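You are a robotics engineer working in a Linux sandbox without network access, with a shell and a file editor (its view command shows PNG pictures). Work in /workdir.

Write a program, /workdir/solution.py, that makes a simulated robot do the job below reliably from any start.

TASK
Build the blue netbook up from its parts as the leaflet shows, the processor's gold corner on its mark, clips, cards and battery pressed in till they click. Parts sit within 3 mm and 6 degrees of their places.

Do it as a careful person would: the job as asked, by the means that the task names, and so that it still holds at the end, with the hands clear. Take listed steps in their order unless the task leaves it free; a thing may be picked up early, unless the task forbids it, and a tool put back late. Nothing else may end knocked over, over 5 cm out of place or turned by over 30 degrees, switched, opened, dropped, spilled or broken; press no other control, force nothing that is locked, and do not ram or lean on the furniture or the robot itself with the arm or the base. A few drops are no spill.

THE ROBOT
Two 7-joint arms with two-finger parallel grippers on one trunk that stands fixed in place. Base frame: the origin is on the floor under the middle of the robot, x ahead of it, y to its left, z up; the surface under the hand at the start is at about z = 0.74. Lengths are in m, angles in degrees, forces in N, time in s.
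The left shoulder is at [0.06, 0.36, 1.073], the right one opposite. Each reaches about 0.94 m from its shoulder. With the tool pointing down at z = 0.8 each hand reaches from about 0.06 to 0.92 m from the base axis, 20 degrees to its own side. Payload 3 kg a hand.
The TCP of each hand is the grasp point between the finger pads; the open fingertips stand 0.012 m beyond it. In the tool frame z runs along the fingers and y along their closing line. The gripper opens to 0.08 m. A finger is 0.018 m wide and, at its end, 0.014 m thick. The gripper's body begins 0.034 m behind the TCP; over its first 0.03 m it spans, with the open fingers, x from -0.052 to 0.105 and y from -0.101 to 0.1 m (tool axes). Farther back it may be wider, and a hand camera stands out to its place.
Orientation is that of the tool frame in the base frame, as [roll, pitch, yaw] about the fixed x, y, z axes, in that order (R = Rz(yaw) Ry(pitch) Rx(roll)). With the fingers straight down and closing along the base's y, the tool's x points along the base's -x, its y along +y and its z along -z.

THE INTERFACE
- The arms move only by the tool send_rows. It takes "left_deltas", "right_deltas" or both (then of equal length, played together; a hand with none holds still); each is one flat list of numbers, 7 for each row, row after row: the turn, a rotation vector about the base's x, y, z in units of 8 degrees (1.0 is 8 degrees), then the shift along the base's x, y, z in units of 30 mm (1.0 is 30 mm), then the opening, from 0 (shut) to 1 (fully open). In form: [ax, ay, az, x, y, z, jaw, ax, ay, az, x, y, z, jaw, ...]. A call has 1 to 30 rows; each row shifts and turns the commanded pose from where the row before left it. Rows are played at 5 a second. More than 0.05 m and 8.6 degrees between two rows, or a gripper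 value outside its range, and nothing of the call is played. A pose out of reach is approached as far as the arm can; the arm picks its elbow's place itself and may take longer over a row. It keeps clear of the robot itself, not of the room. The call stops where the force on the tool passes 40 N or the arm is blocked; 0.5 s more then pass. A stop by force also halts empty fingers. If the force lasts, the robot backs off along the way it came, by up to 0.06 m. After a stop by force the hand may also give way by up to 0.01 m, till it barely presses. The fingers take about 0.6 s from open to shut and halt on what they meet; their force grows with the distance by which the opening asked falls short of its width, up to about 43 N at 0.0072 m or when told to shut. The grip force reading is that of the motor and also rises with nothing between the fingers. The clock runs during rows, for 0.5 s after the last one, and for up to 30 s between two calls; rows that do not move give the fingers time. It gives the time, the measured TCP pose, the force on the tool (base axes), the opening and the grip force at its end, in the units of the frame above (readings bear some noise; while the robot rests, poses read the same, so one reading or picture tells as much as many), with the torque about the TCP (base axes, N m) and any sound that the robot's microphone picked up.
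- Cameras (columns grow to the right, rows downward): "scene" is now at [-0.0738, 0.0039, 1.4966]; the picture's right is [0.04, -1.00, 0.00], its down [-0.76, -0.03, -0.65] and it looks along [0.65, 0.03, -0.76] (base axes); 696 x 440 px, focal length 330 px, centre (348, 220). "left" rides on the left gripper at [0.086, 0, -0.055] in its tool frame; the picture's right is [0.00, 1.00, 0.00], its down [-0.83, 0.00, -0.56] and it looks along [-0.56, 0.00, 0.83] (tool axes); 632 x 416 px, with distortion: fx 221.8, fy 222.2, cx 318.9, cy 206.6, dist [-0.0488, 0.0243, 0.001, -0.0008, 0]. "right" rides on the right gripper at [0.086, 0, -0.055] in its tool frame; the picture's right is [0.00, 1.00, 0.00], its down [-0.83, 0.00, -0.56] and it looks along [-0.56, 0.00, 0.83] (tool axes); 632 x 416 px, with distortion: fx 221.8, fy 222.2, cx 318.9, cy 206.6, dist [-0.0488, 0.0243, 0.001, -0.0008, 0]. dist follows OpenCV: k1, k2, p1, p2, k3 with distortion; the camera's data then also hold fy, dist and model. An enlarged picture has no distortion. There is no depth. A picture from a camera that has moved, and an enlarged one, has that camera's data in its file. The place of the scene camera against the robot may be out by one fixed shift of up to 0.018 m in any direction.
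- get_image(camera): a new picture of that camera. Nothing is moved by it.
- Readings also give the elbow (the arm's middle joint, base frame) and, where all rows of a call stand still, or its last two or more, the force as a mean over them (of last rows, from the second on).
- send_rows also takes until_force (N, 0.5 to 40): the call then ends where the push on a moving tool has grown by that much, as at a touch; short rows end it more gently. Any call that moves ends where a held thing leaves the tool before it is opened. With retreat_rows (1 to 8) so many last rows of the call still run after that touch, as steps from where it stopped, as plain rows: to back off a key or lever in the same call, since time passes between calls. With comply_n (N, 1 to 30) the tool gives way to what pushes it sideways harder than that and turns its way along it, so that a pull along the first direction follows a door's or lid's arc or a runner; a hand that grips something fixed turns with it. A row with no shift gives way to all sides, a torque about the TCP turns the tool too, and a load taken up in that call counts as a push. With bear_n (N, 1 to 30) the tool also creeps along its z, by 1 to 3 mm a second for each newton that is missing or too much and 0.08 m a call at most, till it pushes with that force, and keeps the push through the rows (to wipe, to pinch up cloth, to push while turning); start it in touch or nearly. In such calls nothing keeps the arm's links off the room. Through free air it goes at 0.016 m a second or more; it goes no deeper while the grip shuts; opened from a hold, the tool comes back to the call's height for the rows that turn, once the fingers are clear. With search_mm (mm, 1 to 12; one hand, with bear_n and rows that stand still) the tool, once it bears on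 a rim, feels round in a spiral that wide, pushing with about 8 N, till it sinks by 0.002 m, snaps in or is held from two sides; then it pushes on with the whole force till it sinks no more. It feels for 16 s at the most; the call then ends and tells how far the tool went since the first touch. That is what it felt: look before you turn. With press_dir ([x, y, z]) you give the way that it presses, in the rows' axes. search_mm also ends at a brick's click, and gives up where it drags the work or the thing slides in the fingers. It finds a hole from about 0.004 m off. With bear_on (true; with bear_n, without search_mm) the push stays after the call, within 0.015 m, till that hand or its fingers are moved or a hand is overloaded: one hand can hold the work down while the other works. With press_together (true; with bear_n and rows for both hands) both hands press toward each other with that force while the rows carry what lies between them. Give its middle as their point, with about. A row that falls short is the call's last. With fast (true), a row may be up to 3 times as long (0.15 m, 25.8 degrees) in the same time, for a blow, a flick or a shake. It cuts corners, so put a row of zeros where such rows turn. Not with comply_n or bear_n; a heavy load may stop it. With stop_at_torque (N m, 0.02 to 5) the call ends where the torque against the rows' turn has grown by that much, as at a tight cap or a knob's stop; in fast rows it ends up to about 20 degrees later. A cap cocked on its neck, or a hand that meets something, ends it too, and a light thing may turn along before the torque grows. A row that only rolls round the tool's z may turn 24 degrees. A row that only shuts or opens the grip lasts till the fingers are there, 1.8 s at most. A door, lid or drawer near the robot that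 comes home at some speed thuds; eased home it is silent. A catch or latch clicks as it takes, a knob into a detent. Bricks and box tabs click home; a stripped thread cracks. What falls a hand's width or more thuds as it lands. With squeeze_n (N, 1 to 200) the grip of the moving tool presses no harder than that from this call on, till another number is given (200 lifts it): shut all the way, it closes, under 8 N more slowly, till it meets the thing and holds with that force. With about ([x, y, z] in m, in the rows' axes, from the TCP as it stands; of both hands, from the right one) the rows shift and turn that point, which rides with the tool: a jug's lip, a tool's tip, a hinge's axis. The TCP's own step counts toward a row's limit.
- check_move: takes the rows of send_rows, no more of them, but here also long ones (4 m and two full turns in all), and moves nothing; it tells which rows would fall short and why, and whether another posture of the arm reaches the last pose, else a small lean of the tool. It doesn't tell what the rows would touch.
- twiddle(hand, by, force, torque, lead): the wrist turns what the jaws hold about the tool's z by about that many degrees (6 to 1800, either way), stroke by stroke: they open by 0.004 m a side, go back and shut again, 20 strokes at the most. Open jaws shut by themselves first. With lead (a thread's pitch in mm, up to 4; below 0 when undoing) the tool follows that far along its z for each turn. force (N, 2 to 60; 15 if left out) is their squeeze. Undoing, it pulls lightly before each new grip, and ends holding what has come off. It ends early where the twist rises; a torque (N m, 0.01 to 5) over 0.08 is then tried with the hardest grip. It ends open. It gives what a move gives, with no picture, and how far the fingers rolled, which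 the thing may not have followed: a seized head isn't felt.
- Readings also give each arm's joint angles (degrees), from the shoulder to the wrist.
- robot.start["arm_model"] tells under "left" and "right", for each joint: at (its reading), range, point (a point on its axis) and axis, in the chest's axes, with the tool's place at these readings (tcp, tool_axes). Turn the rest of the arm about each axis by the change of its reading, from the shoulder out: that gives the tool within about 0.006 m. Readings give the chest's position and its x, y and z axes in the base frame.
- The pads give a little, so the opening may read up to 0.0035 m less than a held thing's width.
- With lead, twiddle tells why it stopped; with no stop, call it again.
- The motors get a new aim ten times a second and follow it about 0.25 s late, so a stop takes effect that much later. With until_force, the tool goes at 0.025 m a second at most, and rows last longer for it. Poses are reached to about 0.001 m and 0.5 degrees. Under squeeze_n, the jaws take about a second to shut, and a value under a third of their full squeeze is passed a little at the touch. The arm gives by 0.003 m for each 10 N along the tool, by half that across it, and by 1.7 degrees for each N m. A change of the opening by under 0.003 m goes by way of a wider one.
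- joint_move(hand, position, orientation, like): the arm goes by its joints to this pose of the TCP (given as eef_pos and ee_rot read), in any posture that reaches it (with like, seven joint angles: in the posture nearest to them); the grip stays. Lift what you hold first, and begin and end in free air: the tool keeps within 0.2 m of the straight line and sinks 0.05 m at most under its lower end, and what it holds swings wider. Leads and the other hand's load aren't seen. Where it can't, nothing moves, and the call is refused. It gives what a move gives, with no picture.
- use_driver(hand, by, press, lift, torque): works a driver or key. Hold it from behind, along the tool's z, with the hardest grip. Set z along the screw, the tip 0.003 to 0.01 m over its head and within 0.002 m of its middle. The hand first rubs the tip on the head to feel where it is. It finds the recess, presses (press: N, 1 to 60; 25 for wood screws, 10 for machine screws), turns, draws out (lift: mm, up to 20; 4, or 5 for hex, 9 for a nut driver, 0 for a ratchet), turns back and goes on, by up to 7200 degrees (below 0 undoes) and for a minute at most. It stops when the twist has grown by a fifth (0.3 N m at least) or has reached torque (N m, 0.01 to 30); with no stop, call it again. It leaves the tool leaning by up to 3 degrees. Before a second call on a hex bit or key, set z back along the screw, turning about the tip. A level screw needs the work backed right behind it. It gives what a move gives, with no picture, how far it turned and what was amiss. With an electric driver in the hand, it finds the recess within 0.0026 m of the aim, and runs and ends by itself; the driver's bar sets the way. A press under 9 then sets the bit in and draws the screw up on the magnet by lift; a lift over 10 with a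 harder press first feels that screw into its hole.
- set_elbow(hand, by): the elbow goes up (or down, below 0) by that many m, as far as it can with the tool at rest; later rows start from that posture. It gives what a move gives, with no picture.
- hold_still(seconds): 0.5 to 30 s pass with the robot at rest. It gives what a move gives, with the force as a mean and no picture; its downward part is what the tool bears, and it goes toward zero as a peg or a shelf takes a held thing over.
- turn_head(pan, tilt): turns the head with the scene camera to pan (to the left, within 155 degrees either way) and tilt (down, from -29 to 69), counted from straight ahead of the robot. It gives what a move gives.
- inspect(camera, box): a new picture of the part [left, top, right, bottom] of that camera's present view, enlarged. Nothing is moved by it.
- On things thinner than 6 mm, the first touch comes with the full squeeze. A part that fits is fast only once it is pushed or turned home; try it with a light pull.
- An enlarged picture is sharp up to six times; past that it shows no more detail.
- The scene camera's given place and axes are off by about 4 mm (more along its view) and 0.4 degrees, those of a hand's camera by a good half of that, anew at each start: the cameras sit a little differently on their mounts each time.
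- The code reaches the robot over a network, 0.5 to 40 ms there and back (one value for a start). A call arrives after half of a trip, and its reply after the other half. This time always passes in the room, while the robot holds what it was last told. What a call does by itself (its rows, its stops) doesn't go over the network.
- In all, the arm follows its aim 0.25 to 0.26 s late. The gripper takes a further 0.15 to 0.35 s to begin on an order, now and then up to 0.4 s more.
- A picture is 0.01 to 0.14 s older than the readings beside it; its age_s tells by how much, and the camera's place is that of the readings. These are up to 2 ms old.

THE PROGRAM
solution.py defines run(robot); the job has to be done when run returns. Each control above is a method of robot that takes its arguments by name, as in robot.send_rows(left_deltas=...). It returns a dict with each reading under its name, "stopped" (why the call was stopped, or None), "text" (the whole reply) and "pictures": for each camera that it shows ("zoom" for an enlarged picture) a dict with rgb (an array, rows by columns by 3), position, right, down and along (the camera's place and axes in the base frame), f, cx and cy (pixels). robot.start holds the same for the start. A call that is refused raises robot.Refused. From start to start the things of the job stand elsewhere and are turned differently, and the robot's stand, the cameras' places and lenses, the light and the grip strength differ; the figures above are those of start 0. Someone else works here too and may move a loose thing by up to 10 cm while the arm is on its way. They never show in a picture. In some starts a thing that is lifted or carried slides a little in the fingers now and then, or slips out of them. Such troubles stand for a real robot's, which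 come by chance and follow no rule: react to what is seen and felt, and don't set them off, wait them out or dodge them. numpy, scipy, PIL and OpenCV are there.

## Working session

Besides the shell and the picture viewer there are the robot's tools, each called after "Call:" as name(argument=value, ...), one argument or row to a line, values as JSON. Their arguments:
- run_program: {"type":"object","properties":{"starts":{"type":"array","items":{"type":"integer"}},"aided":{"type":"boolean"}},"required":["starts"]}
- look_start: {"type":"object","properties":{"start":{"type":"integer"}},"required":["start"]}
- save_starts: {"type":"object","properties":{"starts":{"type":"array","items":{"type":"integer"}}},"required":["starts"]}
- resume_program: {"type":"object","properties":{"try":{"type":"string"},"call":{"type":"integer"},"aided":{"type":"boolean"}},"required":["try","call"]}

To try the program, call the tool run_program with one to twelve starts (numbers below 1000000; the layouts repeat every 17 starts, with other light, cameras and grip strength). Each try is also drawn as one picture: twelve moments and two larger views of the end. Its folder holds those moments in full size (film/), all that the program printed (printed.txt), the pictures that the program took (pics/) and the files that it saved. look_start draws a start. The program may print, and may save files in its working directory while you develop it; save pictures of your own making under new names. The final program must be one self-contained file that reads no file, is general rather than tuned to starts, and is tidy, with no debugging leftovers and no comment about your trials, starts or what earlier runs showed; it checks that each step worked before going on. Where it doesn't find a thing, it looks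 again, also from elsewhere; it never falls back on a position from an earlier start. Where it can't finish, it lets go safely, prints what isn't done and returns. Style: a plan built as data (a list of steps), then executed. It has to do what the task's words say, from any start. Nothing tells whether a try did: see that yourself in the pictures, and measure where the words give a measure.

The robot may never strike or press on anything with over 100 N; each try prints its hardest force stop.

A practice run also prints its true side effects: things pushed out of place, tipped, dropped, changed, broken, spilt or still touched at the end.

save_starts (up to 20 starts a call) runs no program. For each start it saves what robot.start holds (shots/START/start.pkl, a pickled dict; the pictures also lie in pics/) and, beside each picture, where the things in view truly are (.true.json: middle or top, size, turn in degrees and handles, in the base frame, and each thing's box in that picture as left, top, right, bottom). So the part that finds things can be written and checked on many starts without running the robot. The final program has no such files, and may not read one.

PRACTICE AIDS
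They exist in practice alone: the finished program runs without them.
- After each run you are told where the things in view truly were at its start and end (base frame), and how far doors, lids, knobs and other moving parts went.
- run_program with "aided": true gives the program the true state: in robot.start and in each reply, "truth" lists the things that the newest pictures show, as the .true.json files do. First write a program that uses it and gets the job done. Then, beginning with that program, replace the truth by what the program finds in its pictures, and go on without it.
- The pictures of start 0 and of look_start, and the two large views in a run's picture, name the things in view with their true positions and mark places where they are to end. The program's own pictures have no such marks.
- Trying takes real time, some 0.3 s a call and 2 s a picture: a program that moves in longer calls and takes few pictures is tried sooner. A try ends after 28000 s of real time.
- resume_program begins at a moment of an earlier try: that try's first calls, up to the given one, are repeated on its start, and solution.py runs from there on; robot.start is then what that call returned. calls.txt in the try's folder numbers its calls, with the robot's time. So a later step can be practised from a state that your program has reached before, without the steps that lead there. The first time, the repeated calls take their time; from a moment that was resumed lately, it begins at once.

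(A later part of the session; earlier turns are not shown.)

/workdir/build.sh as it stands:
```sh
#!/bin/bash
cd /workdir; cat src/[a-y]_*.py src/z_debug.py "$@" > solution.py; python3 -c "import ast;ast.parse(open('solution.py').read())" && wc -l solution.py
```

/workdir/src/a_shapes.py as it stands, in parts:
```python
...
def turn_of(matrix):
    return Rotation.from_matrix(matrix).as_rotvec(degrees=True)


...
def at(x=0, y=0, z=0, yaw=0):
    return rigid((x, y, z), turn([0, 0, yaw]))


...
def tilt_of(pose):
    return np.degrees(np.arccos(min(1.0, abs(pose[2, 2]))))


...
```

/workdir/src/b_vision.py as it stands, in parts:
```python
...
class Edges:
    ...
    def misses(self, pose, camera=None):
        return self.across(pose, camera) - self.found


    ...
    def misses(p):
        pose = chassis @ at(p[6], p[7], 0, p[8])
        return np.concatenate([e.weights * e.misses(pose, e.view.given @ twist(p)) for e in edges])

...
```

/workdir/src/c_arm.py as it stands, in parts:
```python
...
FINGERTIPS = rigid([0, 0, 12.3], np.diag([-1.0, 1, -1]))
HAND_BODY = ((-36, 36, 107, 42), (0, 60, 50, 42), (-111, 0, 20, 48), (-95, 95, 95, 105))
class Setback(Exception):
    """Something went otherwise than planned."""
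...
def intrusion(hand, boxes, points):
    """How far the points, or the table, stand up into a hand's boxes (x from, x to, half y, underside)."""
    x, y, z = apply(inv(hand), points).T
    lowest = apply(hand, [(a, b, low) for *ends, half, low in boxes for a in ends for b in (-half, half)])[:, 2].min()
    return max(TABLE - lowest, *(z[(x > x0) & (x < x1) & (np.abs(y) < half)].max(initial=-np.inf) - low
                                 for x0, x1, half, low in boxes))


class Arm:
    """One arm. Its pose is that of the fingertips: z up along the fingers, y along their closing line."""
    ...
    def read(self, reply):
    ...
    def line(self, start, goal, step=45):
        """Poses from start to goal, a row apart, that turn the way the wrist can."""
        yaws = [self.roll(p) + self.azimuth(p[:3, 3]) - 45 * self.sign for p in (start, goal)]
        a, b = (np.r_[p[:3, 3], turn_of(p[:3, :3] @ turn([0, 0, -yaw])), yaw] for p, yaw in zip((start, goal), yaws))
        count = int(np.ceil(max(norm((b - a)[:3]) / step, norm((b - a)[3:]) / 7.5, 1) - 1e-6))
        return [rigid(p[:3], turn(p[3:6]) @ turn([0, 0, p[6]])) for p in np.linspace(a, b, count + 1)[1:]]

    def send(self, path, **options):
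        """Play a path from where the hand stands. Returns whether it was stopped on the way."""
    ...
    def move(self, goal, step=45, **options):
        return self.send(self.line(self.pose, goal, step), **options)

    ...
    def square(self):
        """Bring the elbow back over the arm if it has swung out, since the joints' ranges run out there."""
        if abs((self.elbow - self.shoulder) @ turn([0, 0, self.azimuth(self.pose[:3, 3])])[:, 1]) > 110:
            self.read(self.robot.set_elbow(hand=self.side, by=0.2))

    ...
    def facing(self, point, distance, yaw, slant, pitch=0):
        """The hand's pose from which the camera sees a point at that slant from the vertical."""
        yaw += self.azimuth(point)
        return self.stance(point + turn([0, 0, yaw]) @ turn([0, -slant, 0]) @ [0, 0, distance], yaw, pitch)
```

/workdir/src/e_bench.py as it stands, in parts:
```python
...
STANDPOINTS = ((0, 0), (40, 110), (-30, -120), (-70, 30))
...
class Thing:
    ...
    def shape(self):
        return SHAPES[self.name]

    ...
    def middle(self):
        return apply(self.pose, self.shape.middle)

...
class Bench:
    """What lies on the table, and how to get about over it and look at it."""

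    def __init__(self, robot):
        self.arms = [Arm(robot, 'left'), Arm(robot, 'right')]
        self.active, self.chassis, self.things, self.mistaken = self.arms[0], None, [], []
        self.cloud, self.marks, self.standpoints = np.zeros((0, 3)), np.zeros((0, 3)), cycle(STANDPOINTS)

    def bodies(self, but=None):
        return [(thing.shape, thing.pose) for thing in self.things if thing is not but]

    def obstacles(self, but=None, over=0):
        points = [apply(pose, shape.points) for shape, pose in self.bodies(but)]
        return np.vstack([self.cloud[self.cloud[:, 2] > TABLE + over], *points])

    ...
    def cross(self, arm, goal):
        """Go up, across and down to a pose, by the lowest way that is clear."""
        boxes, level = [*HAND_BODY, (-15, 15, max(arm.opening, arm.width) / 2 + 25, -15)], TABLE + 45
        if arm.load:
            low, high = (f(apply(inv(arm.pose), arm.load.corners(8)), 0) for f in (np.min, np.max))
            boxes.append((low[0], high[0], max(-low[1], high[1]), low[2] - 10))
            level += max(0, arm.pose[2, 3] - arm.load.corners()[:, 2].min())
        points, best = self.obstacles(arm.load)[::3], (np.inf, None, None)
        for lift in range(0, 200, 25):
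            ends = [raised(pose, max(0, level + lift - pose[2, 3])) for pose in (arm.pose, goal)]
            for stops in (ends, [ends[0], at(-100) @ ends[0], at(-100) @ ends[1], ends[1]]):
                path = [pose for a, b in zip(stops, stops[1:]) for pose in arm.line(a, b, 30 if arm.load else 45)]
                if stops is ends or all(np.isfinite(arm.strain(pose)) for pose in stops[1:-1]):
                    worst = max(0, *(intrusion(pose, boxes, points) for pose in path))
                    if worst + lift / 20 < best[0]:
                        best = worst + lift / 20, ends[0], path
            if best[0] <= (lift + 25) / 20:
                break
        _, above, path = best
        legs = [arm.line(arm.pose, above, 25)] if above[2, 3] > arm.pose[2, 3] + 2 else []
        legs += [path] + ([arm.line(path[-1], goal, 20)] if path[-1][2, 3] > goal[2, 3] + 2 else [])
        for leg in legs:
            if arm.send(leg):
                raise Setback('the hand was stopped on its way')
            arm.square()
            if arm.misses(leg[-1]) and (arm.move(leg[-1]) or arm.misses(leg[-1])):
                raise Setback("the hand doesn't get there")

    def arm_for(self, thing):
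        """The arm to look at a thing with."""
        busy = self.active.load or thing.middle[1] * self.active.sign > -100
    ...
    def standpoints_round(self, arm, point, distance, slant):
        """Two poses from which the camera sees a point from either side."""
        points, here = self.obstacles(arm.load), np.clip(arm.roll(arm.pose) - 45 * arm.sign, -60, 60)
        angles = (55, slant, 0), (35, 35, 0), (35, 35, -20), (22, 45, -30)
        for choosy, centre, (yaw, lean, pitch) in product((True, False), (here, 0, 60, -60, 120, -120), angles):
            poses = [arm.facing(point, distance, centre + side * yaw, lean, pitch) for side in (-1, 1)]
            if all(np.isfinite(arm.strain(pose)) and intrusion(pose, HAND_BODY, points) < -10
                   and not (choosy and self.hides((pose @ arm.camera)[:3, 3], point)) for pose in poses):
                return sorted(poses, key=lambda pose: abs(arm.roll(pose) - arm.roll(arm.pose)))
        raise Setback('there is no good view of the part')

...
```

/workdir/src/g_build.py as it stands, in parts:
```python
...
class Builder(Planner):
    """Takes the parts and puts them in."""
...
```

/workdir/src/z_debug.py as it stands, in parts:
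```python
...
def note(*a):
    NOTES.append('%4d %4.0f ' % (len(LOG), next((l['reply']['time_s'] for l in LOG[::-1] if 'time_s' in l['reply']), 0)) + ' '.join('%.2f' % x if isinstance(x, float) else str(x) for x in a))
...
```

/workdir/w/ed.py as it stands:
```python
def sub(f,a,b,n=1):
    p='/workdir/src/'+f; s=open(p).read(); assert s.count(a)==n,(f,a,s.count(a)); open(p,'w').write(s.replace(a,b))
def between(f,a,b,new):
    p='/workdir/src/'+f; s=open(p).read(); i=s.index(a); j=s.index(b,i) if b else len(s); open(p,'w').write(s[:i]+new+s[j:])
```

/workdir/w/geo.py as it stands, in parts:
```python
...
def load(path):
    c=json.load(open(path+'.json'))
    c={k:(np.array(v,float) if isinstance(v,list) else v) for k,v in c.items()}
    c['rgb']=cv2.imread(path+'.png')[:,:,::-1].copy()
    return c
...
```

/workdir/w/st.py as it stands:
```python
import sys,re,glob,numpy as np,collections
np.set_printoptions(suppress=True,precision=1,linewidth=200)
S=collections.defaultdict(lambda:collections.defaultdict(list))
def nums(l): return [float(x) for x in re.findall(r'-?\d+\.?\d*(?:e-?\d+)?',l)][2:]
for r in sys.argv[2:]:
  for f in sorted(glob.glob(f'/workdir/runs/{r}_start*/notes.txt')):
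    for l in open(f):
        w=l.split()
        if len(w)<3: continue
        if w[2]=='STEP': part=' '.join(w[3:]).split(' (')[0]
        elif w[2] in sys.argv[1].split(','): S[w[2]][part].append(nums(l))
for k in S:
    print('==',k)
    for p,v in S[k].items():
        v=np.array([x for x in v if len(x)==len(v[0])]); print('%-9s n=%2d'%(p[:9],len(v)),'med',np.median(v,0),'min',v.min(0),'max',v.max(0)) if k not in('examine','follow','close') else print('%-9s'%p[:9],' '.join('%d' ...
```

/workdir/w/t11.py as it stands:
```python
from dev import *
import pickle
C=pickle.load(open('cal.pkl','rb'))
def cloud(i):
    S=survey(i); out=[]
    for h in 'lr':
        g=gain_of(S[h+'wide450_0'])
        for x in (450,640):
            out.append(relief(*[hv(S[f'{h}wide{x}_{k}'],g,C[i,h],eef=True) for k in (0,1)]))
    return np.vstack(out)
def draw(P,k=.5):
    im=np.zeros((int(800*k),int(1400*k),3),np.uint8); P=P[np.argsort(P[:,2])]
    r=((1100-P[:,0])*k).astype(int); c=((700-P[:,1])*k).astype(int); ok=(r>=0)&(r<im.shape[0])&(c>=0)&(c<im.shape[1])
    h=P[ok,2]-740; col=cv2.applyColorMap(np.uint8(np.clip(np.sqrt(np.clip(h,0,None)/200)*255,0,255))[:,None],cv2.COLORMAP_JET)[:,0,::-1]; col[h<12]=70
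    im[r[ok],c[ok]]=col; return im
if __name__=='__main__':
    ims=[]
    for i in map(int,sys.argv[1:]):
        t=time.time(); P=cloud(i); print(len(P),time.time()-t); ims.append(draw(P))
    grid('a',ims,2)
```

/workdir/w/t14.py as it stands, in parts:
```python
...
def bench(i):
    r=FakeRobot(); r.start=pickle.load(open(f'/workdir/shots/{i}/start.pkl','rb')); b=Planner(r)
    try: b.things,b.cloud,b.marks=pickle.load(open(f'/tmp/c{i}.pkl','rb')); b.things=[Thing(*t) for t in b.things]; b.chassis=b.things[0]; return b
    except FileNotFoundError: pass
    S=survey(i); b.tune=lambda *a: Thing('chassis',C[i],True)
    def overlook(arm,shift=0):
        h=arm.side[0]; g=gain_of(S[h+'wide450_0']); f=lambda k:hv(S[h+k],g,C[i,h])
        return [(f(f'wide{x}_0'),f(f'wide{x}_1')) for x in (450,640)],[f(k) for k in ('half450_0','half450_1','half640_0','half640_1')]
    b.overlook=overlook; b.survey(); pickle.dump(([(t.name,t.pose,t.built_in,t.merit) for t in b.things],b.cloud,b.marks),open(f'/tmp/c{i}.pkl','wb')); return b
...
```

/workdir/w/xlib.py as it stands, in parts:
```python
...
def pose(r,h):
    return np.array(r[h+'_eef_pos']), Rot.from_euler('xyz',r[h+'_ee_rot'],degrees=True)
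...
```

View /workdir/w/a.png

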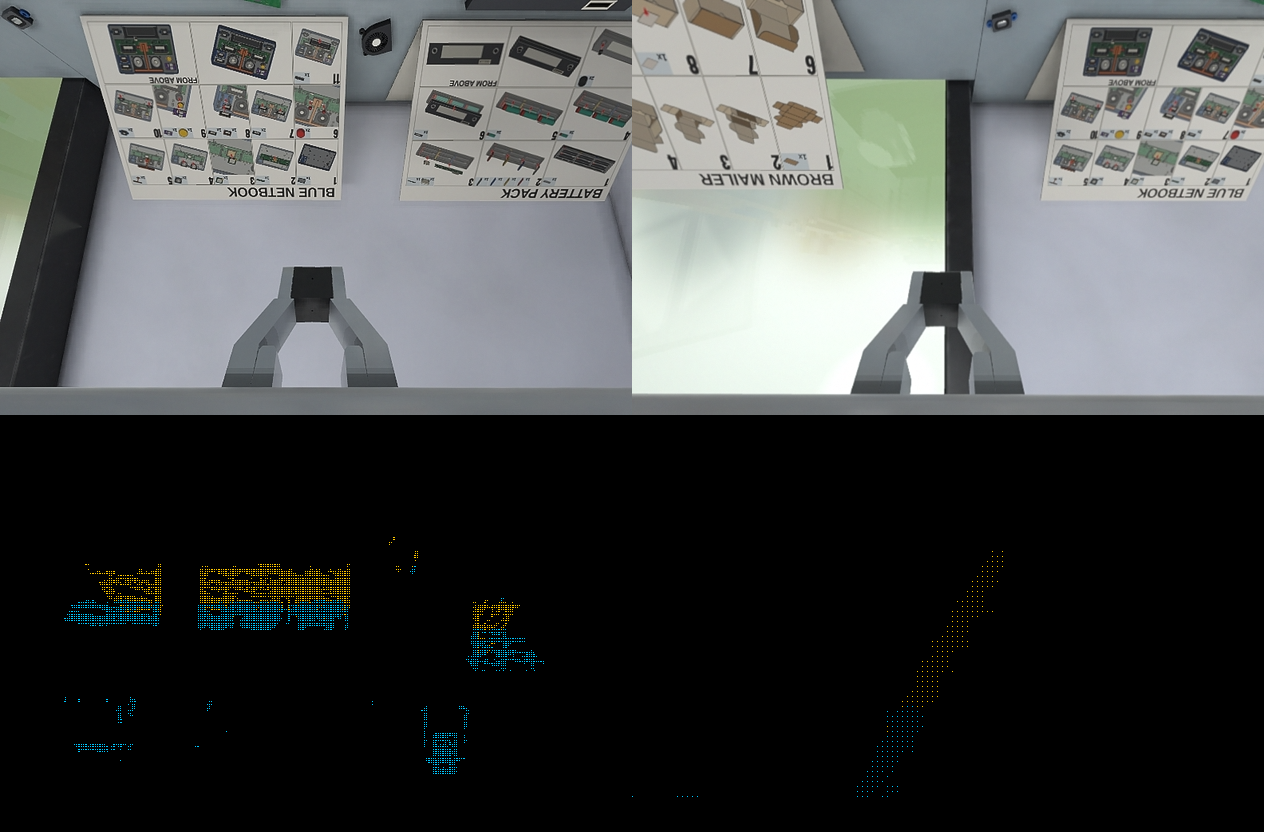

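```bash
cd /workdir/w; export OMP_NUM_THREADS=1; python3 - <<'E'
from ed import *
sub('e_bench.py','''self.standpoints = np.zeros((0, 3)), np.zeros((0, 3)), cycle(STANDPOINTS)
''','''self.standpoints = np.zeros((0, 3)), np.zeros((0, 3)), cycle(STANDPOINTS)
        self.hull = np.array(HAND_BODY) + [-5, 5, 5, 0]
''')
sub('e_bench.py','boxes, level = [*HAND_BODY,','boxes, level = [*self.hull,')
sub('e_bench.py','intrusion(pose, HAND_BODY, points) < -10','intrusion(pose, self.hull, points) < -10')
sub('e_bench.py','''            if arm.send(leg):
                raise Setback('the hand was stopped on its way')
            arm.square()
            if arm.misses(leg[-1]) and (arm.move(leg[-1]) or arm.misses(leg[-1])):
                raise Setback("the hand doesn't get there")
''','''            if arm.send(leg):
                self.hull += [-8, 8, 8, 0]
                arm.move(at(-60, 0, 30) @ arm.pose, 15)
                raise Setback('the hand met something on its way')
            arm.square()
            if arm.misses(leg[-1]) and (arm.move(leg[-1], 10) or arm.misses(leg[-1])):
                raise Setback("the hand doesn't get there")
''')
sub('e_bench.py','''    """What lies on the table, and how to get about over it and look at it."""
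''','''    """What lies on the table, and how to get about over it and look at it.

    cloud: points on whatever else stands there. marks: the places that aren't bare.
    hull: the room that a hand is given in free air; it grows if the hand meets something.
    """
''')
import pickle,numpy as np
T,c,m=pickle.load(open('/tmp/c8.pkl','rb')); P=np.vstack(pickle.load(open('../runs/015_start8/sky.pkl','rb'))); cells,counts=np.unique(np.rint(P/5),axis=0,return_counts=True)
pickle.dump((T,np.vstack([c,cells[counts>2]*5]),m),open('/tmp/c8.pkl','wb'))
# other layouts: continue the leaflets upward, for offline tests only
for i in range(17):
    if i==8: continue
    T,c,m=pickle.load(open(f'/tmp/c{i}.pkl','rb')); k=c[(c[:,0]>810)&(c[:,2]>=790)&(c[:,2]<=800)]
    pickle.dump((T,np.vstack([c]+[k+[h*.55,0,h] for h in range(20,220,15)]),m),open(f'/tmp/c{i}.pkl','wb'))
E
cat > t23.py <<'E'
from t14 import *
for i in map(int,sys.argv[1:]):
    b=bench(i); out=[]
    for t in b.things[1:]:
        if t.middle[0]<770: continue
        arm=b.arms[int(t.middle[1]<-100)]
        for d,s in ((150+.7*t.shape.radius,26),(270+t.shape.radius/2,16)):
            try:
                P=b.standpoints_round(arm,t.middle,d,s); pts=b.obstacles()
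                w=max(intrusion(p,b.hull,pts) for p in arm.line(*P))
                if w>-5 or tilt_of(P[0])>1: out.append('%s%s d%.0f p%.0f mid%.0f'%(t.name[:3],t.middle[:2].round(),d,tilt_of(P[0]),w))
            except Setback: out.append(t.name+' NOVIEW %.0f'%d)
    print(i,' | '.join(out))
E
python3 t23.py $(seq 0 16); (python3 t14.py 0 1 3 4 5 6 7 9 > /tmp/a.txt &); python3 t14.py 8 10 11 12 13 14 15 16; cat /tmp/a.txt
```

```text
0 
1 cli[ 867. -338.] d154 p20 mid-101
2 fan NOVIEW 175 | fan[904. 335.] d288 p20 mid-48
3 cli[ 849. -187.] d154 p20 mid-33
4 cli[ 850. -185.] d154 p30 mid-37 | spe[ 788. -120.] d167 p20 mid-50
5 
6 
7 bat[819. 296.] d206 p20 mid-13
8 fan[857. 385.] d175 p30 mid-25 | spe[ 821. -192.] d167 p0 mid182 | spe[ 821. -192.] d282 p0 mid56
9 
10 bat[866. 146.] d206 p30 mid-120 | bat[866. 146.] d310 p20 mid-232 | mai[862. -92.] d236 p30 mid-151 | mai[862. -92.] d332 p30 mid-218
11 cli[ 829. -203.] d154 p0 mid24 | spe[ 875. -209.] d167 p30 mid-46
12 spe[ 851. -190.] d167 p20 mid-43
13 mai[801. -13.] d236 p20 mid-164
14 
15 cli[ 840. -300.] d154 p30 mid-53 | spe[ 825. -253.] d167 p20 mid-59
16 cli[ 822. -207.] d154 p30 mid-20
8 fan clear battery [388. 264.] drag[-100.    0.] p37 l3p8|mem l2p8|wir r3p15|sto r6d6|clo r2p8|USB r4p15|spe r4p8d2|spea MISSING|bat l1p8 8s
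10 mai r7p22|sto r6d6|USB r3d2|bat drag[-80.   0.] p15 l1p8 6s
11 cli r2p8|wir l2p8|sto l6d6|clo l3p8|USB relay r2[470. -80.] l3d2|spe r7p15d2|bat l4p15 8s
12 mai r3p15|sto l6d6|USB r3d2|spe r5p15|bat l1p8 3s
13 mai r4p15|mem r3p15|wir r2p8|sto r6d6|USB relay r2[ 530. -200.] l3d2|spe r2p8|bat l1p8 6s
14 cli drag[ 0. 40.] p30 r0|sto r7d6|USB r3d2|bat l3p8 5s
15 mai l3p15|cli r1p8|sto r6d6|USB r6p22|spe r4p8d2|bat l1p8 3s
16 cli r1p8|sto l6d6|USB  MISSING|spe r4p8d2|bat l2p8 2s
0 sto l6d6|USB relay r6p22[630. -60.] l3d2|spe r2p8|bat drag[-35.  20.] p0 l1p8 6s
1 cli r3p8|mem r4p15|wir r3p15|sto l6d6|USB r3d2|spe r3p8|bat l1p8 3s
3 cli r3p8|mem r1p8|sto r6d6|USB relay r2[ 510. -160.] l3d2|bat l2p8 6s
4 cli r3p8|sto l6d6|clo l3p8|USB relay r4p15[470. -60.] l3d2|spe r3p15|bat l2p8 6s
5 mai l1p8|sto r6d6|USB relay r1[ 570. -100.] l2d2|spe r2p8|bat l1p8 5s
6 sto l6d6|USB relay r1[ 690. -160.] r2d2|bat drag[-30.  52.] p0 l1p8 6s
7 mai l1p8|sto r6d6|USB r3d2|spea MISSING|bat l2p8 3s
9 sto l6d6|USB r3d2|bat l2p8 3s
```

```bash
cd /workdir/w; export OMP_NUM_THREADS=1; python3 - <<'E'
from ed import *
sub('e_bench.py','''        angles = (55, slant, 0), (35, 35, 0), (35, 35, -20), (22, 45, -30)
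        for choosy, centre, (yaw, lean, pitch) in product((True, False), (here, 0, 60, -60, 120, -120), angles):
            poses = [arm.facing(point, distance, centre + side * yaw, lean, pitch) for side in (-1, 1)]
''','''        angles = (55, slant, 0), (35, 35, 0), (35, 35, -20), (22, 45, -30)
        for choosy, farther, centre, (yaw, lean, pitch) in product(
                (True, False), (1, 1.25, 1.6), (here, 0, 60, -60, 120, -120), angles):
            poses = [arm.facing(point, distance * farther, centre + side * yaw, lean, pitch) for side in (-1, 1)]
''')
E
python3 t23.py 2; cd ..; cat > w/inject.py <<'E'
# DEV: let go of a carried part now and then
_rng = np.random.default_rng(int(time.time() * 1000) % 100000); DROP_RATE = 0.3
_send = Arm.send
def _dropping(self, path, **options):
    if self.load and not options and len(path) > 4 and sys._getframe(1).f_code.co_name == 'cross' and norm((path[-1] - self.pose)[:2, 3]) > 60 and _rng.random() < DROP_RATE:
        k = int(len(path) * _rng.uniform(0.3, 1) ** 0.6); load, self.load = self.load, None
        tools = [p @ inv(FINGERTIPS) for p in (self.pose, *path[:k + 1])]
        rows = [[*turn_of(b[:3, :3] @ a[:3, :3].T) / 8, *(b - a)[:3, 3] / 30, 0] for a, b in zip(tools, tools[1:])]
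        for r in rows[-3:]: r[6] = min(1, (self.width + 8) / 80)
        for first in range(0, len(rows), 30): self.read(self.robot.send_rows(**{self.side + '_deltas': np.round(rows[first:first + 30], 6).ravel().tolist()}))
        note('INJECT', load.name, self.pose[:3, 3].round()); self.load = load; self.opening = 0
        _send(self, [self.pose]); return _send(self, [self.pose] * 3)
    return _send(self, path, **options)
Arm.send = _dropping
E
cat >> src/z_debug.py <<'E'
_advance, T0 = Builder.advance, time.time()
def _adv(self, *a):
    if time.time() - T0 > 5400: raise RuntimeError('dev time limit')
    return _advance(self, *a)
Builder.advance = _adv
E
./build.sh
```

```text
2 fan[904. 335.] d175 p30 mid-25 | fan[904. 335.] d288 p20 mid-48
1500 solution.py
```

Call:
run_program(
  starts=[8,1,4,7,11,16],
)

```text
start 8: the program ran to its end; ended at 1288 s after 827 calls; force stops 0; side effects: none; picture: runs/016_start8/film.png
truly, at the start (base frame, m): blue netbook chassis middle [0.553, 0.11, 0.753], turned -96.0 degrees; green main board middle [0.748, 0.116, 0.758], turned 78.0 degrees; netbook processor middle [0.687, -0.118, 0.753], turned -86.0 degrees; blower fan middle [0.857, 0.384, 0.745], turned 21.0 degrees; blower fan middle [0.666, 0.346, 0.745], turned -95.0 degrees; copper heat sink middle [0.498, 0.376, 0.749], turned -93.0 degrees; purple usb board middle [0.695, -0.234, 0.755], turned -86.0 degrees; yellow clock cell middle [0.691, -0.176, 0.753], turned -86.0 degrees; grey netbook speaker middle [0.822, -0.192, 0.745], turned -73.0 degrees; grey netbook speaker middle [0.749, -0.005, 0.745], turned 174.0 degrees; red retaining clip middle [0.689, -0.065, 0.743], turned 172.0 degrees; red retaining clip middle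 [0.382, -0.054, 0.743], turned -162.0 degrees; blue memory module middle [0.574, -0.138, 0.753], turned -86.0 degrees; blue memory module middle [0.581, -0.232, 0.753], turned -86.0 degrees; black storage card middle [0.631, -0.131, 0.753], turned -86.0 degrees; red wireless card middle [0.637, -0.22, 0.753], turned -86.0 degrees
truly, at the end (base frame, m): blue netbook chassis middle [0.56, 0.112, 0.753], turned -97.0 degrees; green main board middle [0.551, 0.113, 0.758], turned -97.0 degrees; netbook processor middle [0.551, 0.113, 0.757], turned -97.0 degrees; blower fan middle [0.602, 0.067, 0.755], turned -97.0 degrees; blower fan middle [0.612, 0.147, 0.755], turned -96.0 degrees; copper heat sink middle [0.59, 0.108, 0.757], turned -97.0 degrees; purple usb board middle [0.637, 0.207, 0.76], turned -97.0 degrees; yellow clock cell middle [0.607, 0.209, 0.76], turned 11.0 degrees; grey netbook speaker middle [0.508, 0.225, 0.755], turned -97.0 degrees; grey netbook speaker middle [0.481, 0.016, 0.755], turned -97.0 degrees; red retaining clip middle [0.554, 0.139, 0.764], turned 75.0 degrees; red retaining clip middle [0.547, 0.087, 0.764], turned -138.0 degrees; blue memory module middle [0.565, 0.182, 0.758], turned -97.0 degrees; blue memory module middle [0.548, 0.043, 0.758], turned -97.0 degrees; black storage card middle [0.613, 0.004, 0.762], turned -97.0 degrees; red wireless card middle [0.583, 0.008, 0.762], turned -97.0 degrees
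All the parts are in.
real 2354 cpu 353 calls 827

start 1: the program ran to its end; ended at 1321 s after 818 calls; force stops 0; side effects: none; picture: runs/016_start1/film.png
truly, at the start (base frame, m): blue netbook chassis middle [0.54, 0.058, 0.753], turned -84.0 degrees; green main board middle [0.753, 0.05, 0.758], turned -88.0 degrees; netbook processor middle [0.612, -0.15, 0.753], turned -65.0 degrees; blower fan middle [0.717, 0.357, 0.745], turned 108.0 degrees; blower fan middle [0.699, 0.22, 0.745], turned -87.0 degrees; copper heat sink middle [0.559, 0.341, 0.75], turned -25.0 degrees; purple usb board middle [0.661, -0.255, 0.755], turned -65.0 degrees; yellow clock cell middle [0.636, -0.202, 0.753], turned -65.0 degrees; grey netbook speaker middle [0.769, -0.244, 0.745], turned -151.0 degrees; grey netbook speaker middle [0.846, -0.266, 0.745], turned 109.0 degrees; red retaining clip middle [0.867, -0.338, 0.743], turned -35.0 degrees; red retaining clip middle [0.758, -0.164, 0.743], turned 83.0 degrees; blue memory module middle [0.513, -0.209, 0.753], turned -65.0 degrees; blue memory module middle [0.553, -0.294, 0.753], turned -65.0 degrees; black storage card middle [0.564, -0.182, 0.753], turned -65.0 degrees; red wireless card middle [0.602, -0.263, 0.753], turned -65.0 degrees
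truly, at the end (base frame, m): blue netbook chassis middle [0.549, 0.063, 0.753], turned -85.0 degrees; green main board middle [0.54, 0.063, 0.758], turned -85.0 degrees; netbook processor middle [0.539, 0.063, 0.757], turned -85.0 degrees; blower fan middle [0.599, 0.027, 0.755], turned -85.0 degrees; blower fan middle [0.592, 0.107, 0.755], turned -85.0 degrees; copper heat sink middle [0.58, 0.065, 0.757], turned -85.0 degrees; purple usb board middle [0.604, 0.171, 0.76], turned -85.0 degrees; yellow clock cell middle [0.574, 0.168, 0.76], turned 77.0 degrees; grey netbook speaker middle [0.475, 0.163, 0.755], turned -85.0 degrees; grey netbook speaker middle [0.492, -0.047, 0.755], turned 95.0 degrees; red retaining clip middle [0.542, 0.037, 0.764], turned -75.0 degrees; red retaining clip middle [0.537, 0.088, 0.764], turned -168.0 degrees; blue memory module middle [0.54, 0.133, 0.758], turned -85.0 degrees; blue memory module middle [0.551, -0.007, 0.758], turned -85.0 degrees; black storage card middle [0.623, -0.032, 0.762], turned -86.0 degrees; red wireless card middle [0.592, -0.034, 0.762], turned -85.0 degrees
fan: the fan slipped out of the fingers
clip: the clip can't be got at
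All the parts are in.
real 2512 cpu 464 calls 818

start 4: the program ran to its end; ended at 1237 s after 817 calls; force stops 0; side effects: none; picture: runs/016_start4/film.png
truly, at the start (base frame, m): blue netbook chassis middle [0.588, 0.1, 0.753], turned -90.0 degrees; green main board middle [0.746, 0.248, 0.758], turned -97.0 degrees; netbook processor middle [0.659, -0.108, 0.753], turned -100.0 degrees; blower fan middle [0.686, 0.457, 0.745], turned 173.0 degrees; blower fan middle [0.703, 0.292, 0.745], turned -103.0 degrees; copper heat sink middle [0.472, 0.387, 0.745], turned -89.0 degrees; purple usb board middle [0.639, -0.222, 0.755], turned -100.0 degrees; yellow clock cell middle [0.649, -0.165, 0.753], turned -100.0 degrees; grey netbook speaker middle [0.788, -0.12, 0.745], turned 179.0 degrees; grey netbook speaker middle [0.804, -0.268, 0.745], turned -129.0 degrees; red retaining clip middle [0.458, 0.118, 0.743], turned 91.0 degrees; red retaining clip middle [0.85, -0.184, 0.743], turned 126.0 degrees; blue memory module middle [0.545, -0.098, 0.753], turned -100.0 degrees; blue memory module middle [0.529, -0.191, 0.753], turned -100.0 degrees; black storage card middle [0.602, -0.106, 0.753], turned -100.0 degrees; red wireless card middle [0.586, -0.194, 0.753], turned -100.0 degrees
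truly, at the end (base frame, m): blue netbook chassis middle [0.603, 0.099, 0.753], turned -91.0 degrees; green main board middle [0.593, 0.1, 0.758], turned -91.0 degrees; netbook processor middle [0.593, 0.099, 0.757], turned -91.0 degrees; blower fan middle [0.649, 0.058, 0.755], turned -91.0 degrees; blower fan middle [0.65, 0.139, 0.755], turned -91.0 degrees; copper heat sink middle [0.634, 0.099, 0.757], turned -91.0 degrees; purple usb board middle [0.668, 0.202, 0.76], turned -91.0 degrees; yellow clock cell middle [0.638, 0.201, 0.76], turned -125.0 degrees; grey netbook speaker middle [0.537, 0.205, 0.755], turned 89.0 degrees; grey netbook speaker middle [0.535, -0.005, 0.755], turned -90.0 degrees; red retaining clip middle [0.593, 0.126, 0.764], turned 151.0 degrees; red retaining clip middle [0.593, 0.074, 0.764], turned -160.0 degrees; blue memory module middle [0.6, 0.17, 0.758], turned -90.0 degrees; blue memory module middle [0.598, 0.03, 0.758], turned -91.0 degrees; black storage card middle [0.668, -0.002, 0.762], turned -91.0 degrees; red wireless card middle [0.637, -0.002, 0.762], turned -91.0 degrees
processor: the processor slipped out of the fingers
All the parts are in.
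real 2328 cpu 343 calls 817

start 7: the program ran to its end; ended at 1103 s after 745 calls; force stops 0; side effects: none; picture: runs/016_start7/film.png
truly, at the start (base frame, m): blue netbook chassis middle [0.564, 0.014, 0.753], turned -88.0 degrees; green main board middle [0.761, 0.011, 0.758], turned -85.0 degrees; netbook processor middle [0.657, -0.17, 0.753], turned -90.0 degrees; blower fan middle [0.663, 0.34, 0.745], turned 22.0 degrees; blower fan middle [0.662, 0.259, 0.745], turned -77.0 degrees; copper heat sink middle [0.518, 0.288, 0.75], turned -25.0 degrees; purple usb board middle [0.656, -0.286, 0.755], turned -90.0 degrees; yellow clock cell middle [0.657, -0.228, 0.753], turned -90.0 degrees; grey netbook speaker middle [0.746, -0.357, 0.745], turned 163.0 degrees; grey netbook speaker middle [0.873, -0.247, 0.745], turned -116.0 degrees; red retaining clip middle [0.72, -0.312, 0.743], turned 154.0 degrees; red retaining clip middle [0.728, -0.161, 0.743], turned -52.0 degrees; blue memory module middle [0.543, -0.181, 0.753], turned -90.0 degrees; blue memory module middle [0.542, -0.275, 0.753], turned -90.0 degrees; black storage card middle [0.6, -0.178, 0.753], turned -90.0 degrees; red wireless card middle [0.599, -0.268, 0.753], turned -90.0 degrees
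truly, at the end (base frame, m): blue netbook chassis middle [0.57, 0.022, 0.753], turned -88.0 degrees; green main board middle [0.561, 0.022, 0.758], turned -88.0 degrees; netbook processor middle [0.561, 0.021, 0.757], turned -88.0 degrees; blower fan middle [0.619, -0.016, 0.755], turned -88.0 degrees; blower fan middle [0.615, 0.064, 0.755], turned -88.0 degrees; copper heat sink middle [0.601, 0.023, 0.757], turned -88.0 degrees; purple usb board middle [0.63, 0.127, 0.76], turned -88.0 degrees; yellow clock cell middle [0.6, 0.125, 0.76], turned -142.0 degrees; grey netbook speaker middle [0.5, 0.125, 0.755], turned 92.0 degrees; grey netbook speaker middle [0.508, -0.086, 0.755], turned -88.0 degrees; red retaining clip middle [0.562, -0.004, 0.764], turned -9.0 degrees; red retaining clip middle [0.56, 0.048, 0.764], turned 40.0 degrees; blue memory module middle [0.564, 0.092, 0.758], turned -88.0 degrees; blue memory module middle [0.57, -0.048, 0.758], turned -88.0 degrees; black storage card middle [0.64, -0.076, 0.762], turned -88.0 degrees; red wireless card middle [0.609, -0.077, 0.762], turned -88.0 degrees
All the parts are in.
real 2245 cpu 363 calls 745

start 11: the program ran to its end; ended at 1285 s after 807 calls; force stops 0; side effects: none; picture: runs/016_start11/film.png
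truly, at the start (base frame, m): blue netbook chassis middle [0.594, 0.098, 0.753], turned -86.0 degrees; green main board middle [0.756, 0.104, 0.758], turned -95.0 degrees; netbook processor middle [0.635, -0.124, 0.753], turned -86.0 degrees; blower fan middle [0.641, 0.426, 0.745], turned -77.0 degrees; blower fan middle [0.668, 0.301, 0.745], turned -102.0 degrees; copper heat sink middle [0.487, 0.387, 0.746], turned -172.0 degrees; purple usb board middle [0.644, -0.239, 0.755], turned -86.0 degrees; yellow clock cell middle [0.64, -0.181, 0.753], turned -86.0 degrees; grey netbook speaker middle [0.746, -0.136, 0.745], turned -17.0 degrees; grey netbook speaker middle [0.876, -0.209, 0.745], turned 101.0 degrees; red retaining clip middle [0.83, -0.202, 0.743], turned -58.0 degrees; red retaining clip middle [0.75, -0.24, 0.743], turned 97.0 degrees; blue memory module middle [0.523, -0.143, 0.753], turned -86.0 degrees; blue memory module middle [0.53, -0.237, 0.753], turned -86.0 degrees; black storage card middle [0.579, -0.136, 0.753], turned -86.0 degrees; red wireless card middle [0.586, -0.226, 0.753], turned -86.0 degrees
truly, at the end (base frame, m): blue netbook chassis middle [0.597, 0.101, 0.753], turned -86.0 degrees; green main board middle [0.587, 0.101, 0.758], turned -86.0 degrees; netbook processor middle [0.587, 0.101, 0.757], turned -86.0 degrees; blower fan middle [0.646, 0.065, 0.755], turned -85.0 degrees; blower fan middle [0.64, 0.144, 0.755], turned -87.0 degrees; copper heat sink middle [0.628, 0.104, 0.757], turned -86.0 degrees; purple usb board middle [0.653, 0.208, 0.76], turned -86.0 degrees; yellow clock cell middle [0.623, 0.205, 0.76], turned 143.0 degrees; grey netbook speaker middle [0.523, 0.201, 0.755], turned -86.0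 degrees; grey netbook speaker middle [0.538, -0.008, 0.755], turned 94.0 degrees; red retaining clip middle [0.589, 0.075, 0.764], turned 63.0 degrees; red retaining clip middle [0.585, 0.127, 0.764], turned -64.0 degrees; blue memory module middle [0.588, 0.171, 0.758], turned -86.0 degrees; blue memory module middle [0.598, 0.032, 0.758], turned -86.0 degrees; black storage card middle [0.669, 0.005, 0.762], turned -86.0 degrees; red wireless card middle [0.638, 0.003, 0.762], turned -86.0 degrees
fan: the fan has moved
All the parts are in.
real 2428 cpu 407 calls 807

start 16: the program ran to its end; ended at 1330 s after 870 calls; force stops 0; side effects: none; picture: runs/016_start16/film.png
truly, at the start (base frame, m): blue netbook chassis middle [0.43, 0.093, 0.753], turned 3.0 degrees; green main board middle [0.706, 0.063, 0.758], turned -94.0 degrees; netbook processor middle [0.621, -0.117, 0.753], turned -97.0 degrees; blower fan middle [0.682, 0.373, 0.745], turned 146.0 degrees; blower fan middle [0.693, 0.236, 0.745], turned -81.0 degrees; copper heat sink middle [0.552, 0.349, 0.749], turned -15.0 degrees; purple usb board middle [0.607, -0.232, 0.755], turned -97.0 degrees; yellow clock cell middle [0.614, -0.175, 0.753], turned -97.0 degrees; grey netbook speaker middle [0.774, -0.226, 0.745], turned 18.0 degrees; grey netbook speaker middle [0.731, -0.115, 0.745], turned -75.0 degrees; red retaining clip middle [0.735, -0.279, 0.743], turned -107.0 degrees; red retaining clip middle [0.823, -0.207, 0.743], turned -179.0 degrees; blue memory module middle [0.506, -0.114, 0.753], turned -97.0 degrees; blue memory module middle [0.495, -0.208, 0.753], turned -97.0 degrees; black storage card middle [0.563, -0.118, 0.753], turned -97.0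 degrees; red wireless card middle [0.552, -0.208, 0.753], turned -97.0 degrees
truly, at the end (base frame, m): blue netbook chassis middle [0.427, 0.105, 0.753], turned 3.0 degrees; green main board middle [0.428, 0.096, 0.758], turned 3.0 degrees; netbook processor middle [0.428, 0.096, 0.757], turned 3.0 degrees; blower fan middle [0.465, 0.154, 0.755], turned 3.0 degrees; blower fan middle [0.386, 0.15, 0.755], turned 2.0 degrees; copper heat sink middle [0.426, 0.135, 0.757], turned 3.0 degrees; purple usb board middle [0.321, 0.164, 0.76], turned 3.0 degrees; yellow clock cell middle [0.324, 0.134, 0.76], turned 114.0 degrees; grey netbook speaker middle [0.536, 0.045, 0.755], turned 3.0 degrees; grey netbook speaker middle [0.326, 0.034, 0.755], turned -177.0 degrees; red retaining clip middle [0.402, 0.094, 0.764], turned 75.0 degrees; red retaining clip middle [0.454, 0.097, 0.764], turned 124.0 degrees; blue memory module middle [0.358, 0.098, 0.758], turned 3.0 degrees; blue memory module middle [0.497, 0.105, 0.758], turned 2.0 degrees; black storage card middle [0.525, 0.177, 0.762], turned 4.0 degrees; red wireless card middle [0.526, 0.146, 0.762], turned 3.0 degrees
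heat sink: the heat sink has moved
heat sink: the heat sink has moved
heat sink: the heat sink has moved
heat sink: the heat sink slipped out of the fingers
speaker: the speaker slipped out of the fingers
All the parts are in.
real 2483 cpu 352 calls 870
```

```bash
cd /workdir/w; ls ../runs/016_start16 ../runs/016_start16/film | head -40; head -c 600 ../runs/016_start16/printed.txt; awk '/STEP heat/,/STEP clip/' ../runs/016_start16/notes.txt | tr -s ' ' | sed 's/\[ /[/g; s/ \]/]/g' | cut -c1-130 | grep -v "follow\|seen\|three"; grep -B3 -A3 "can't be got" ../runs/016_start1/notes.txt | tr -s ' ' | grep -v seen;  grep -E "drag|relay|SETBACK" ../runs/016_start1/notes.txt | tr -s ' '
```

```text
../runs/016_start16:
calls.txt
film
film.png
log.pkl
notes.txt
pics
printed.txt
solution.py

../runs/016_start16/film:
00_0s.png
01_39s.png
02_78s.png
03_162s.png
04_227s.png
05_313s.png
06_441s.png
07_618s.png
08_848s.png
09_993s.png
10_1160s.png
11_1330s.png
heat sink: the heat sink has moved
heat sink: the heat sink has moved
heat sink: the heat sink has moved
heat sink: the heat sink slipped out of the fingers
speaker: the speaker slipped out of the fingers
All the parts are in.
real 2483 cpu 352 calls 870
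 243 376 STEP heat sink (0, 0, 7.1)
 249 389 examine heat sink left 0.69 [541.16 309.82 12.37 -2.28 -0.16 -14.95] 2.28
 249 389 move left 0.02 (0, 68, 1.8, 90, 9) 0.00 0 0
 253 394 close 0.29 [-0. -1.06 0.1] 11.79
 253 394 SETBACK the heat sink has moved
 260 402 examine heat sink left 0.58 [541.34 309.84 11.76 -2.05 -0.15 -14.44] 2.05
 260 402 move left 0.02 (0, 68, 1.8, 90, 9) 0.00 0 0
 264 408 close 0.33 [0.07 -1.19 0.01] 11.62
 264 408 SETBACK the heat sink has moved
 271 417 examine heat sink left 0.58 [541.33 309.76 11.55 -2.06 -0.16 -14.49] 2.06
 271 417 move left 0.02 (0, 68, 1.8, 90, 9) 0.00 0 0
 275 423 close 0.33 [0.13 -1.24 -0.03] 11.45
 275 423 SETBACK the heat sink has moved
 282 432 examine heat sink left 0.58 [541.24 309.63 11.5 -1.78 -0.18 -14.4] 1.78
 282 432 move left 0.01 (0, 68, 1.8, 90, 9) 0.00 0 0
 287 438 close 0.57 [0.02 -0.14 -0.07] 11.49
 292 446 grip False -0.20 [-0.46 0.15 -0.56 -0.3 0.14 0.09] [0. 0.3 0.4]
 295 450 SETBACK the heat sink slipped out of the fingers
 301 458 seek heat sink 1.64 [465. 136. 786. -23. -1. -3.]
 310 478 examine heat sink left 0.71 [464.53 135.83 46.33 -22.66 -1.93 -3.1] 22.74
 310 478 move left 1.51 (0, 68, 1.8, 90, 9) 8.00 0 0
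 314 485 close 0.39 [0.07 -1.85 0.01] 46.83
 318 491 grip False 0.30 [0.81 -0.28 -0.01 -0.05 0.11 -0.04] [-0.8 0. -1.]
 325 497 in hand 0.72 [0.04 -0.25 -1.57 0.11 -0.02 0.15]
 329 501 in hand 0.68 [-0.06 -0.31 -1.78 -0. -0.1 0.24]
 330 506 lower 0 [0.21 0.24 1.91 -0.11 -0.25 0.22] [-0.5 -0.8 -1.2] 0
 331 508 lower 0 [0.78 0.44 -1.66 -0.11 -0.45 0.22] [0.3 -1.4 0.4] 0
 341 518 examine heat sink left 0.74 [430.59 84.27 19.09 -1.51 -0.01 3.47] 1.51
 341 518 seat heat sink [0.43 0.85 0.21 -1.54 0.02 -0.13] True
 341 518 STEP clip (-26, 0, 8.7)
 380 628 SETBACK the clip can't be got at
 386 666 examine clip right 0.92 [ 867.2 -337.47 -0.55 -0.58 -0.8 0. ] 0.99
 386 666 move right 2.53 (0, 0, 1, 0, 12) 8.00 0 0
 390 670 three [ 867.09 -337.41 -0.2 -0.43 -0.83 0. ]
 210 334 SETBACK the fan slipped out of the fingers
 380 628 SETBACK the clip can't be got at
```

```bash
cd /workdir/w; python3 st.py examine,close,follow 016; python3 st.py seat,grip 016 | cut -c1-200
```

```text
== examine
main boar 76 77 78 79 80 80 84 85 85 85 86 88 med 0.82
processor 82 84 85 85 86 87 90 90 91 94 95 98 med 0.90
fan       5 74 77 79 81 82 83 83 84 84 85 85 med 0.85
heat sink 57 57 57 57 65 66 67 68 69 70 71 71 med 0.69
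clip      76 79 80 81 82 83 85 90 90 91 92 92 med 0.88
memory mo 66 68 72 73 74 74 76 78 79 80 80 83 med 0.85
wireless  70 79 79 85 86 87 89 89 90 91 93 94 med 0.88
storage c 67 69 72 72 73 73 73 78 79 81 88 88 med 0.73
clock cel 57 60 64 66 67 72 81 83 89 97 98 100 med 0.77
USB board 49 53 54 56 56 61 64 68 70 73 76 77 med 0.68
speaker   37 71 71 74 76 77 79 83 84 85 85 85 med 0.86
battery   67 67 71 73 74 77 83 83 84 med 0.74
== close
main boar 78 78 82 82 84 85 med 0.82
processor 78 79 81 84 84 85 89 med 0.84
fan       0 70 76 78 81 82 82 82 82 83 86 86 med 0.82
heat sink 28 33 33 39 48 52 56 66 73 78 med 0.50
clip      70 71 71 75 81 81 84 85 86 89 89 90 med 0.82
memory mo 75 76 78 78 78 78 79 79 80 80 81 82 med 0.79
wireless  73 73 76 76 78 86 med 0.76
storage c 64 66 68 69 71 72 med 0.69
clock cel 42 46 50 53 54 59 med 0.52
USB board 69 73 75 76 76 80 83 86 med 0.76
speaker   69 72 72 76 76 76 76 76 77 78 80 80 med 0.76
battery   66 67 70 72 72 73 med 0.71
== follow
main boar 70 71 73 73 74 75 76 76 77 77 80 81 med 0.77
processor 85 85 86 88 88 89 89 90 91 92 92 92 med 0.92
fan       72 72 75 75 75 76 76 76 77 78 78 82 med 0.85
heat sink 76 81 81 84 86 87 87 89 89 90 90 91 med 0.90
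clip      81 82 83 83 84 86 88 89 90 91 91 93 med 0.93
memory mo 70 71 72 73 73 74 75 76 76 76 76 78 med 0.86
wireless  60 63 64 65 67 68 70 70 71 71 73 76 med 0.71
storage c 60 62 62 63 64 66 66 67 71 72 72 73 med 0.71
clock cel 51 60 63 65 68 71 72 74 74 75 76 76 med 0.76
USB board 52 55 61 62 66 67 72 73 74 74 75 75 med 0.74
speaker   68 68 69 69 70 72 73 74 75 76 76 76 med 0.81
battery   82 82 83 83 83 85 88 88 88 88 90 91 med 0.88
== grip
main boar n= 6 med [-1.2  0.2  0.2 -0.2  0.  -0.1  0.1  0.1 -0.4  0.2] min [-1.4 -1.3 -0.3 -0.8 -0.2 -0.2 -0.2 -0.5 -1.1 -0.1] max [-0.9  0.7  1.1  0.6  0.3  0.1  0.3  0.7  0.5  1.1]
processor n= 7 med [-0.9 -0.4  0.   0.2 -0.1 -0.2  0.   0.1 -0.1 -0.3] min [-1.1 -1.1 -0.3 -1.  -0.2 -0.3 -0.3 -1.2 -0.8 -1.1] max [-0.8  0.3  0.5  0.8  0.4  0.2  0.2  0.3  0.5  0.7]
fan       n=15 med [-0.8 -0.2  0.3 -0.3  0.   0.1 -0.   0.  -0.1  0.2] min [-1.4 -0.9 -0.6 -1.3 -0.3 -0.1 -0.2 -1.5 -0.7 -1. ] max [-0.5  1.7  1.1  0.6  0.3  0.3  0.3  0.7  0.8  0.7]
heat sink n= 7 med [ 0.2 -0.2 -0.3 -0.1  0.  -0.  -0.1  0.1  0.   0.3] min [-0.2 -0.6 -0.4 -0.9 -0.3 -0.2 -0.4 -0.8 -1.3 -1. ] max [0.3 0.8 0.4 2.3 0.2 0.1 0.2 0.3 0.7 2.8]
clip      n=12 med [-0.9  0.2 -0.1 -0.3  0.1  0.   0.   0.2  0.1 -0.1] min [-1.2 -1.2 -1.1 -0.9 -0.1 -0.3 -0.2 -1.2 -1.  -1. ] max [-0.5  1.4  0.3  1.7  0.2  0.2  0.1  0.8  0.7  0.6]
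memory mo n=13 med [-0.8  0.1  0.2 -0.4  0.   0.   0.1  0.2 -0.1  0. ] min [-1.1 -1.  -1.9 -0.7 -0.3 -0.2 -0.3 -1.2 -0.6 -0.8] max [-0.6  0.8  1.5  1.7  0.3  0.2  0.2  0.8  0.7  2.2]
wireless  n= 6 med [-0.9  0.1 -0.5  0.1  0.   0.1  0.  -0.2  0.1  0.5] min [-1.2 -0.8 -1.8 -0.7 -0.3 -0.1 -0.3 -0.7 -0.8 -0.3] max [-0.8  0.2  0.4  0.7  0.3  0.2  0.1  0.8  0.8  1. ]
storage c n= 6 med [-0.9  0.2 -0.2 -0.2 -0.1  0.1 -0.1  0.  -0.6  0.3] min [-1.3 -0.4 -0.5 -1.  -0.3 -0.2 -0.5 -0.6 -1.  -0.6] max [-0.6  1.6  1.1  0.6  0.1  0.2  0.2  0.9  1.   0.8]
clock cel n= 6 med [-1.4 -0.1  0.1  0.2  0.1 -0.1 -0.   0.2 -0.1 -0.2] min [-1.5 -1.2 -0.9 -1.  -0.1 -0.3 -0.2 -0.2 -0.9 -1.3] max [-1.1  0.9  0.5  0.8  0.3  0.1  0.1  0.3  0.7  1. ]
USB board n= 8 med [-0.9  0.2 -0.3 -0.1  0.1 -0.1 -0.1 -0.2  0.1  0.2] min [-1.2 -0.3 -1.  -0.9 -0.3 -0.3 -0.2 -1.  -0.6 -0.4] max [-0.6  1.1  1.3  0.6  0.2  0.2  0.1 -0.1  0.8  1.1]
speaker   n=13 med [-1.   0.3 -0.3 -0.1  0.1 -0.1  0.  -0.4 -0.2 -0.2] min [-2.4 -1.3 -1.2 -0.7 -0.2 -0.3 -0.5 -1.3 -0.8 -0.7] max [-0.6  1.   0.6  0.6  0.4  0.3  0.1  0.4  0.8  0.7]
battery   n= 6 med [-0.5  0.3 -0.3 -0.4 -0.   0.1 -0.   0.1 -0.1  0.1] min [-0.6 -0.8 -0.7 -0.8 -0.2 -0.  -0.2 -1.2 -0.6 -0.3] max [-0.4  1.4  0.7  0.2  0.2  0.3  0.2  1.1  0.6  2.1]
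== seat
main boar n= 6 med [-0.2 -0.1  0.3  0.6 -0.   0. ] min [-0.6 -0.7  0.3 -0.3 -0.1 -0. ] max [0.5 0.6 0.7 0.7 0.  0.2]
processor n= 6 med [-0.1 -0.  -0.3  0.2  0.3 -0.1] min [-0.4 -0.2 -0.6 -0.7 -1.  -0.3] max [0.9 0.5 0.1 0.3 0.8 0.4]
fan       n=12 med [ 0.1  0.2 -0.5  0.3 -0.  -0.1] min [-0.7 -0.5 -1.1 -0.6 -0.9 -1.2] max [0.7 0.5 0.7 0.7 0.1 0.9]
heat sink n= 6 med [ 0.   0.5 -0.3 -1.6 -0.1 -0.1] min [-0.5  0.  -0.8 -1.7 -0.8 -0.4] max [ 0.4  0.8  0.2 -0.8  0.   0.2]
memory mo n=14 med [ 0.1 -1.1  1.5 -0.7 -0.1  0.1] min [-1.7 -6.2  0.8 -6.2 -0.4 -5.5] max [1.1 0.5 2.2 2.  0.6 5.8]
wireless  n= 6 med [-0.1  0.2  1.  -0.2  0.2  0.1] min [-0.2 -0.   0.6 -1.2 -0.6 -0.1] max [0.1 0.5 1.3 0.1 0.5 0.3]
storage c n= 6 med [-0.1  0.1  0.9  2.3 -0.  -0.2] min [-0.3 -0.   0.7  2.  -0.8 -0.4] max [0.  0.5 1.4 2.7 0.3 1.2]
clock cel n= 6 med [ 0.2  0.3 -0.6  0.  -0.2  0. ] min [-0.5 -0.2 -0.9 -0.3 -1.1  0. ] max [0.5 0.6 0.4 0.6 1.2 0. ]
USB board n= 6 med [ 0.2  0.1 -0.5  0.4  0.2 -0.1] min [-0.2 -0.5 -1.1 -0.3 -0.6 -0.3] max [0.6 0.4 0.6 0.9 0.4 0.1]
speaker   n=12 med [ 0.1  0.  -0.2 -0.4 -0.1 -0. ] min [-0.3 -0.2 -0.6 -1.4 -0.7 -0.2] max [0.9 0.3 0.2 1.1 0.6 0.2]
battery   n= 3 med [-0.2 -0.6  1.3  1.9  0.1 -0.1] min [-0.6 -0.7  0.2  1.6 -0.  -0.2] max [-0.1  0.1  1.9  3.6  0.5 -0.1]
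clip      n= 1 med [ 0.7  0.3  0.  -2.7 -1.3  0. ] min [ 0.7  0.3  0.  -2.7 -1.3 -0. ] max [ 0.7  0.3  0.  -2.7 -1.3 -0. ]
```

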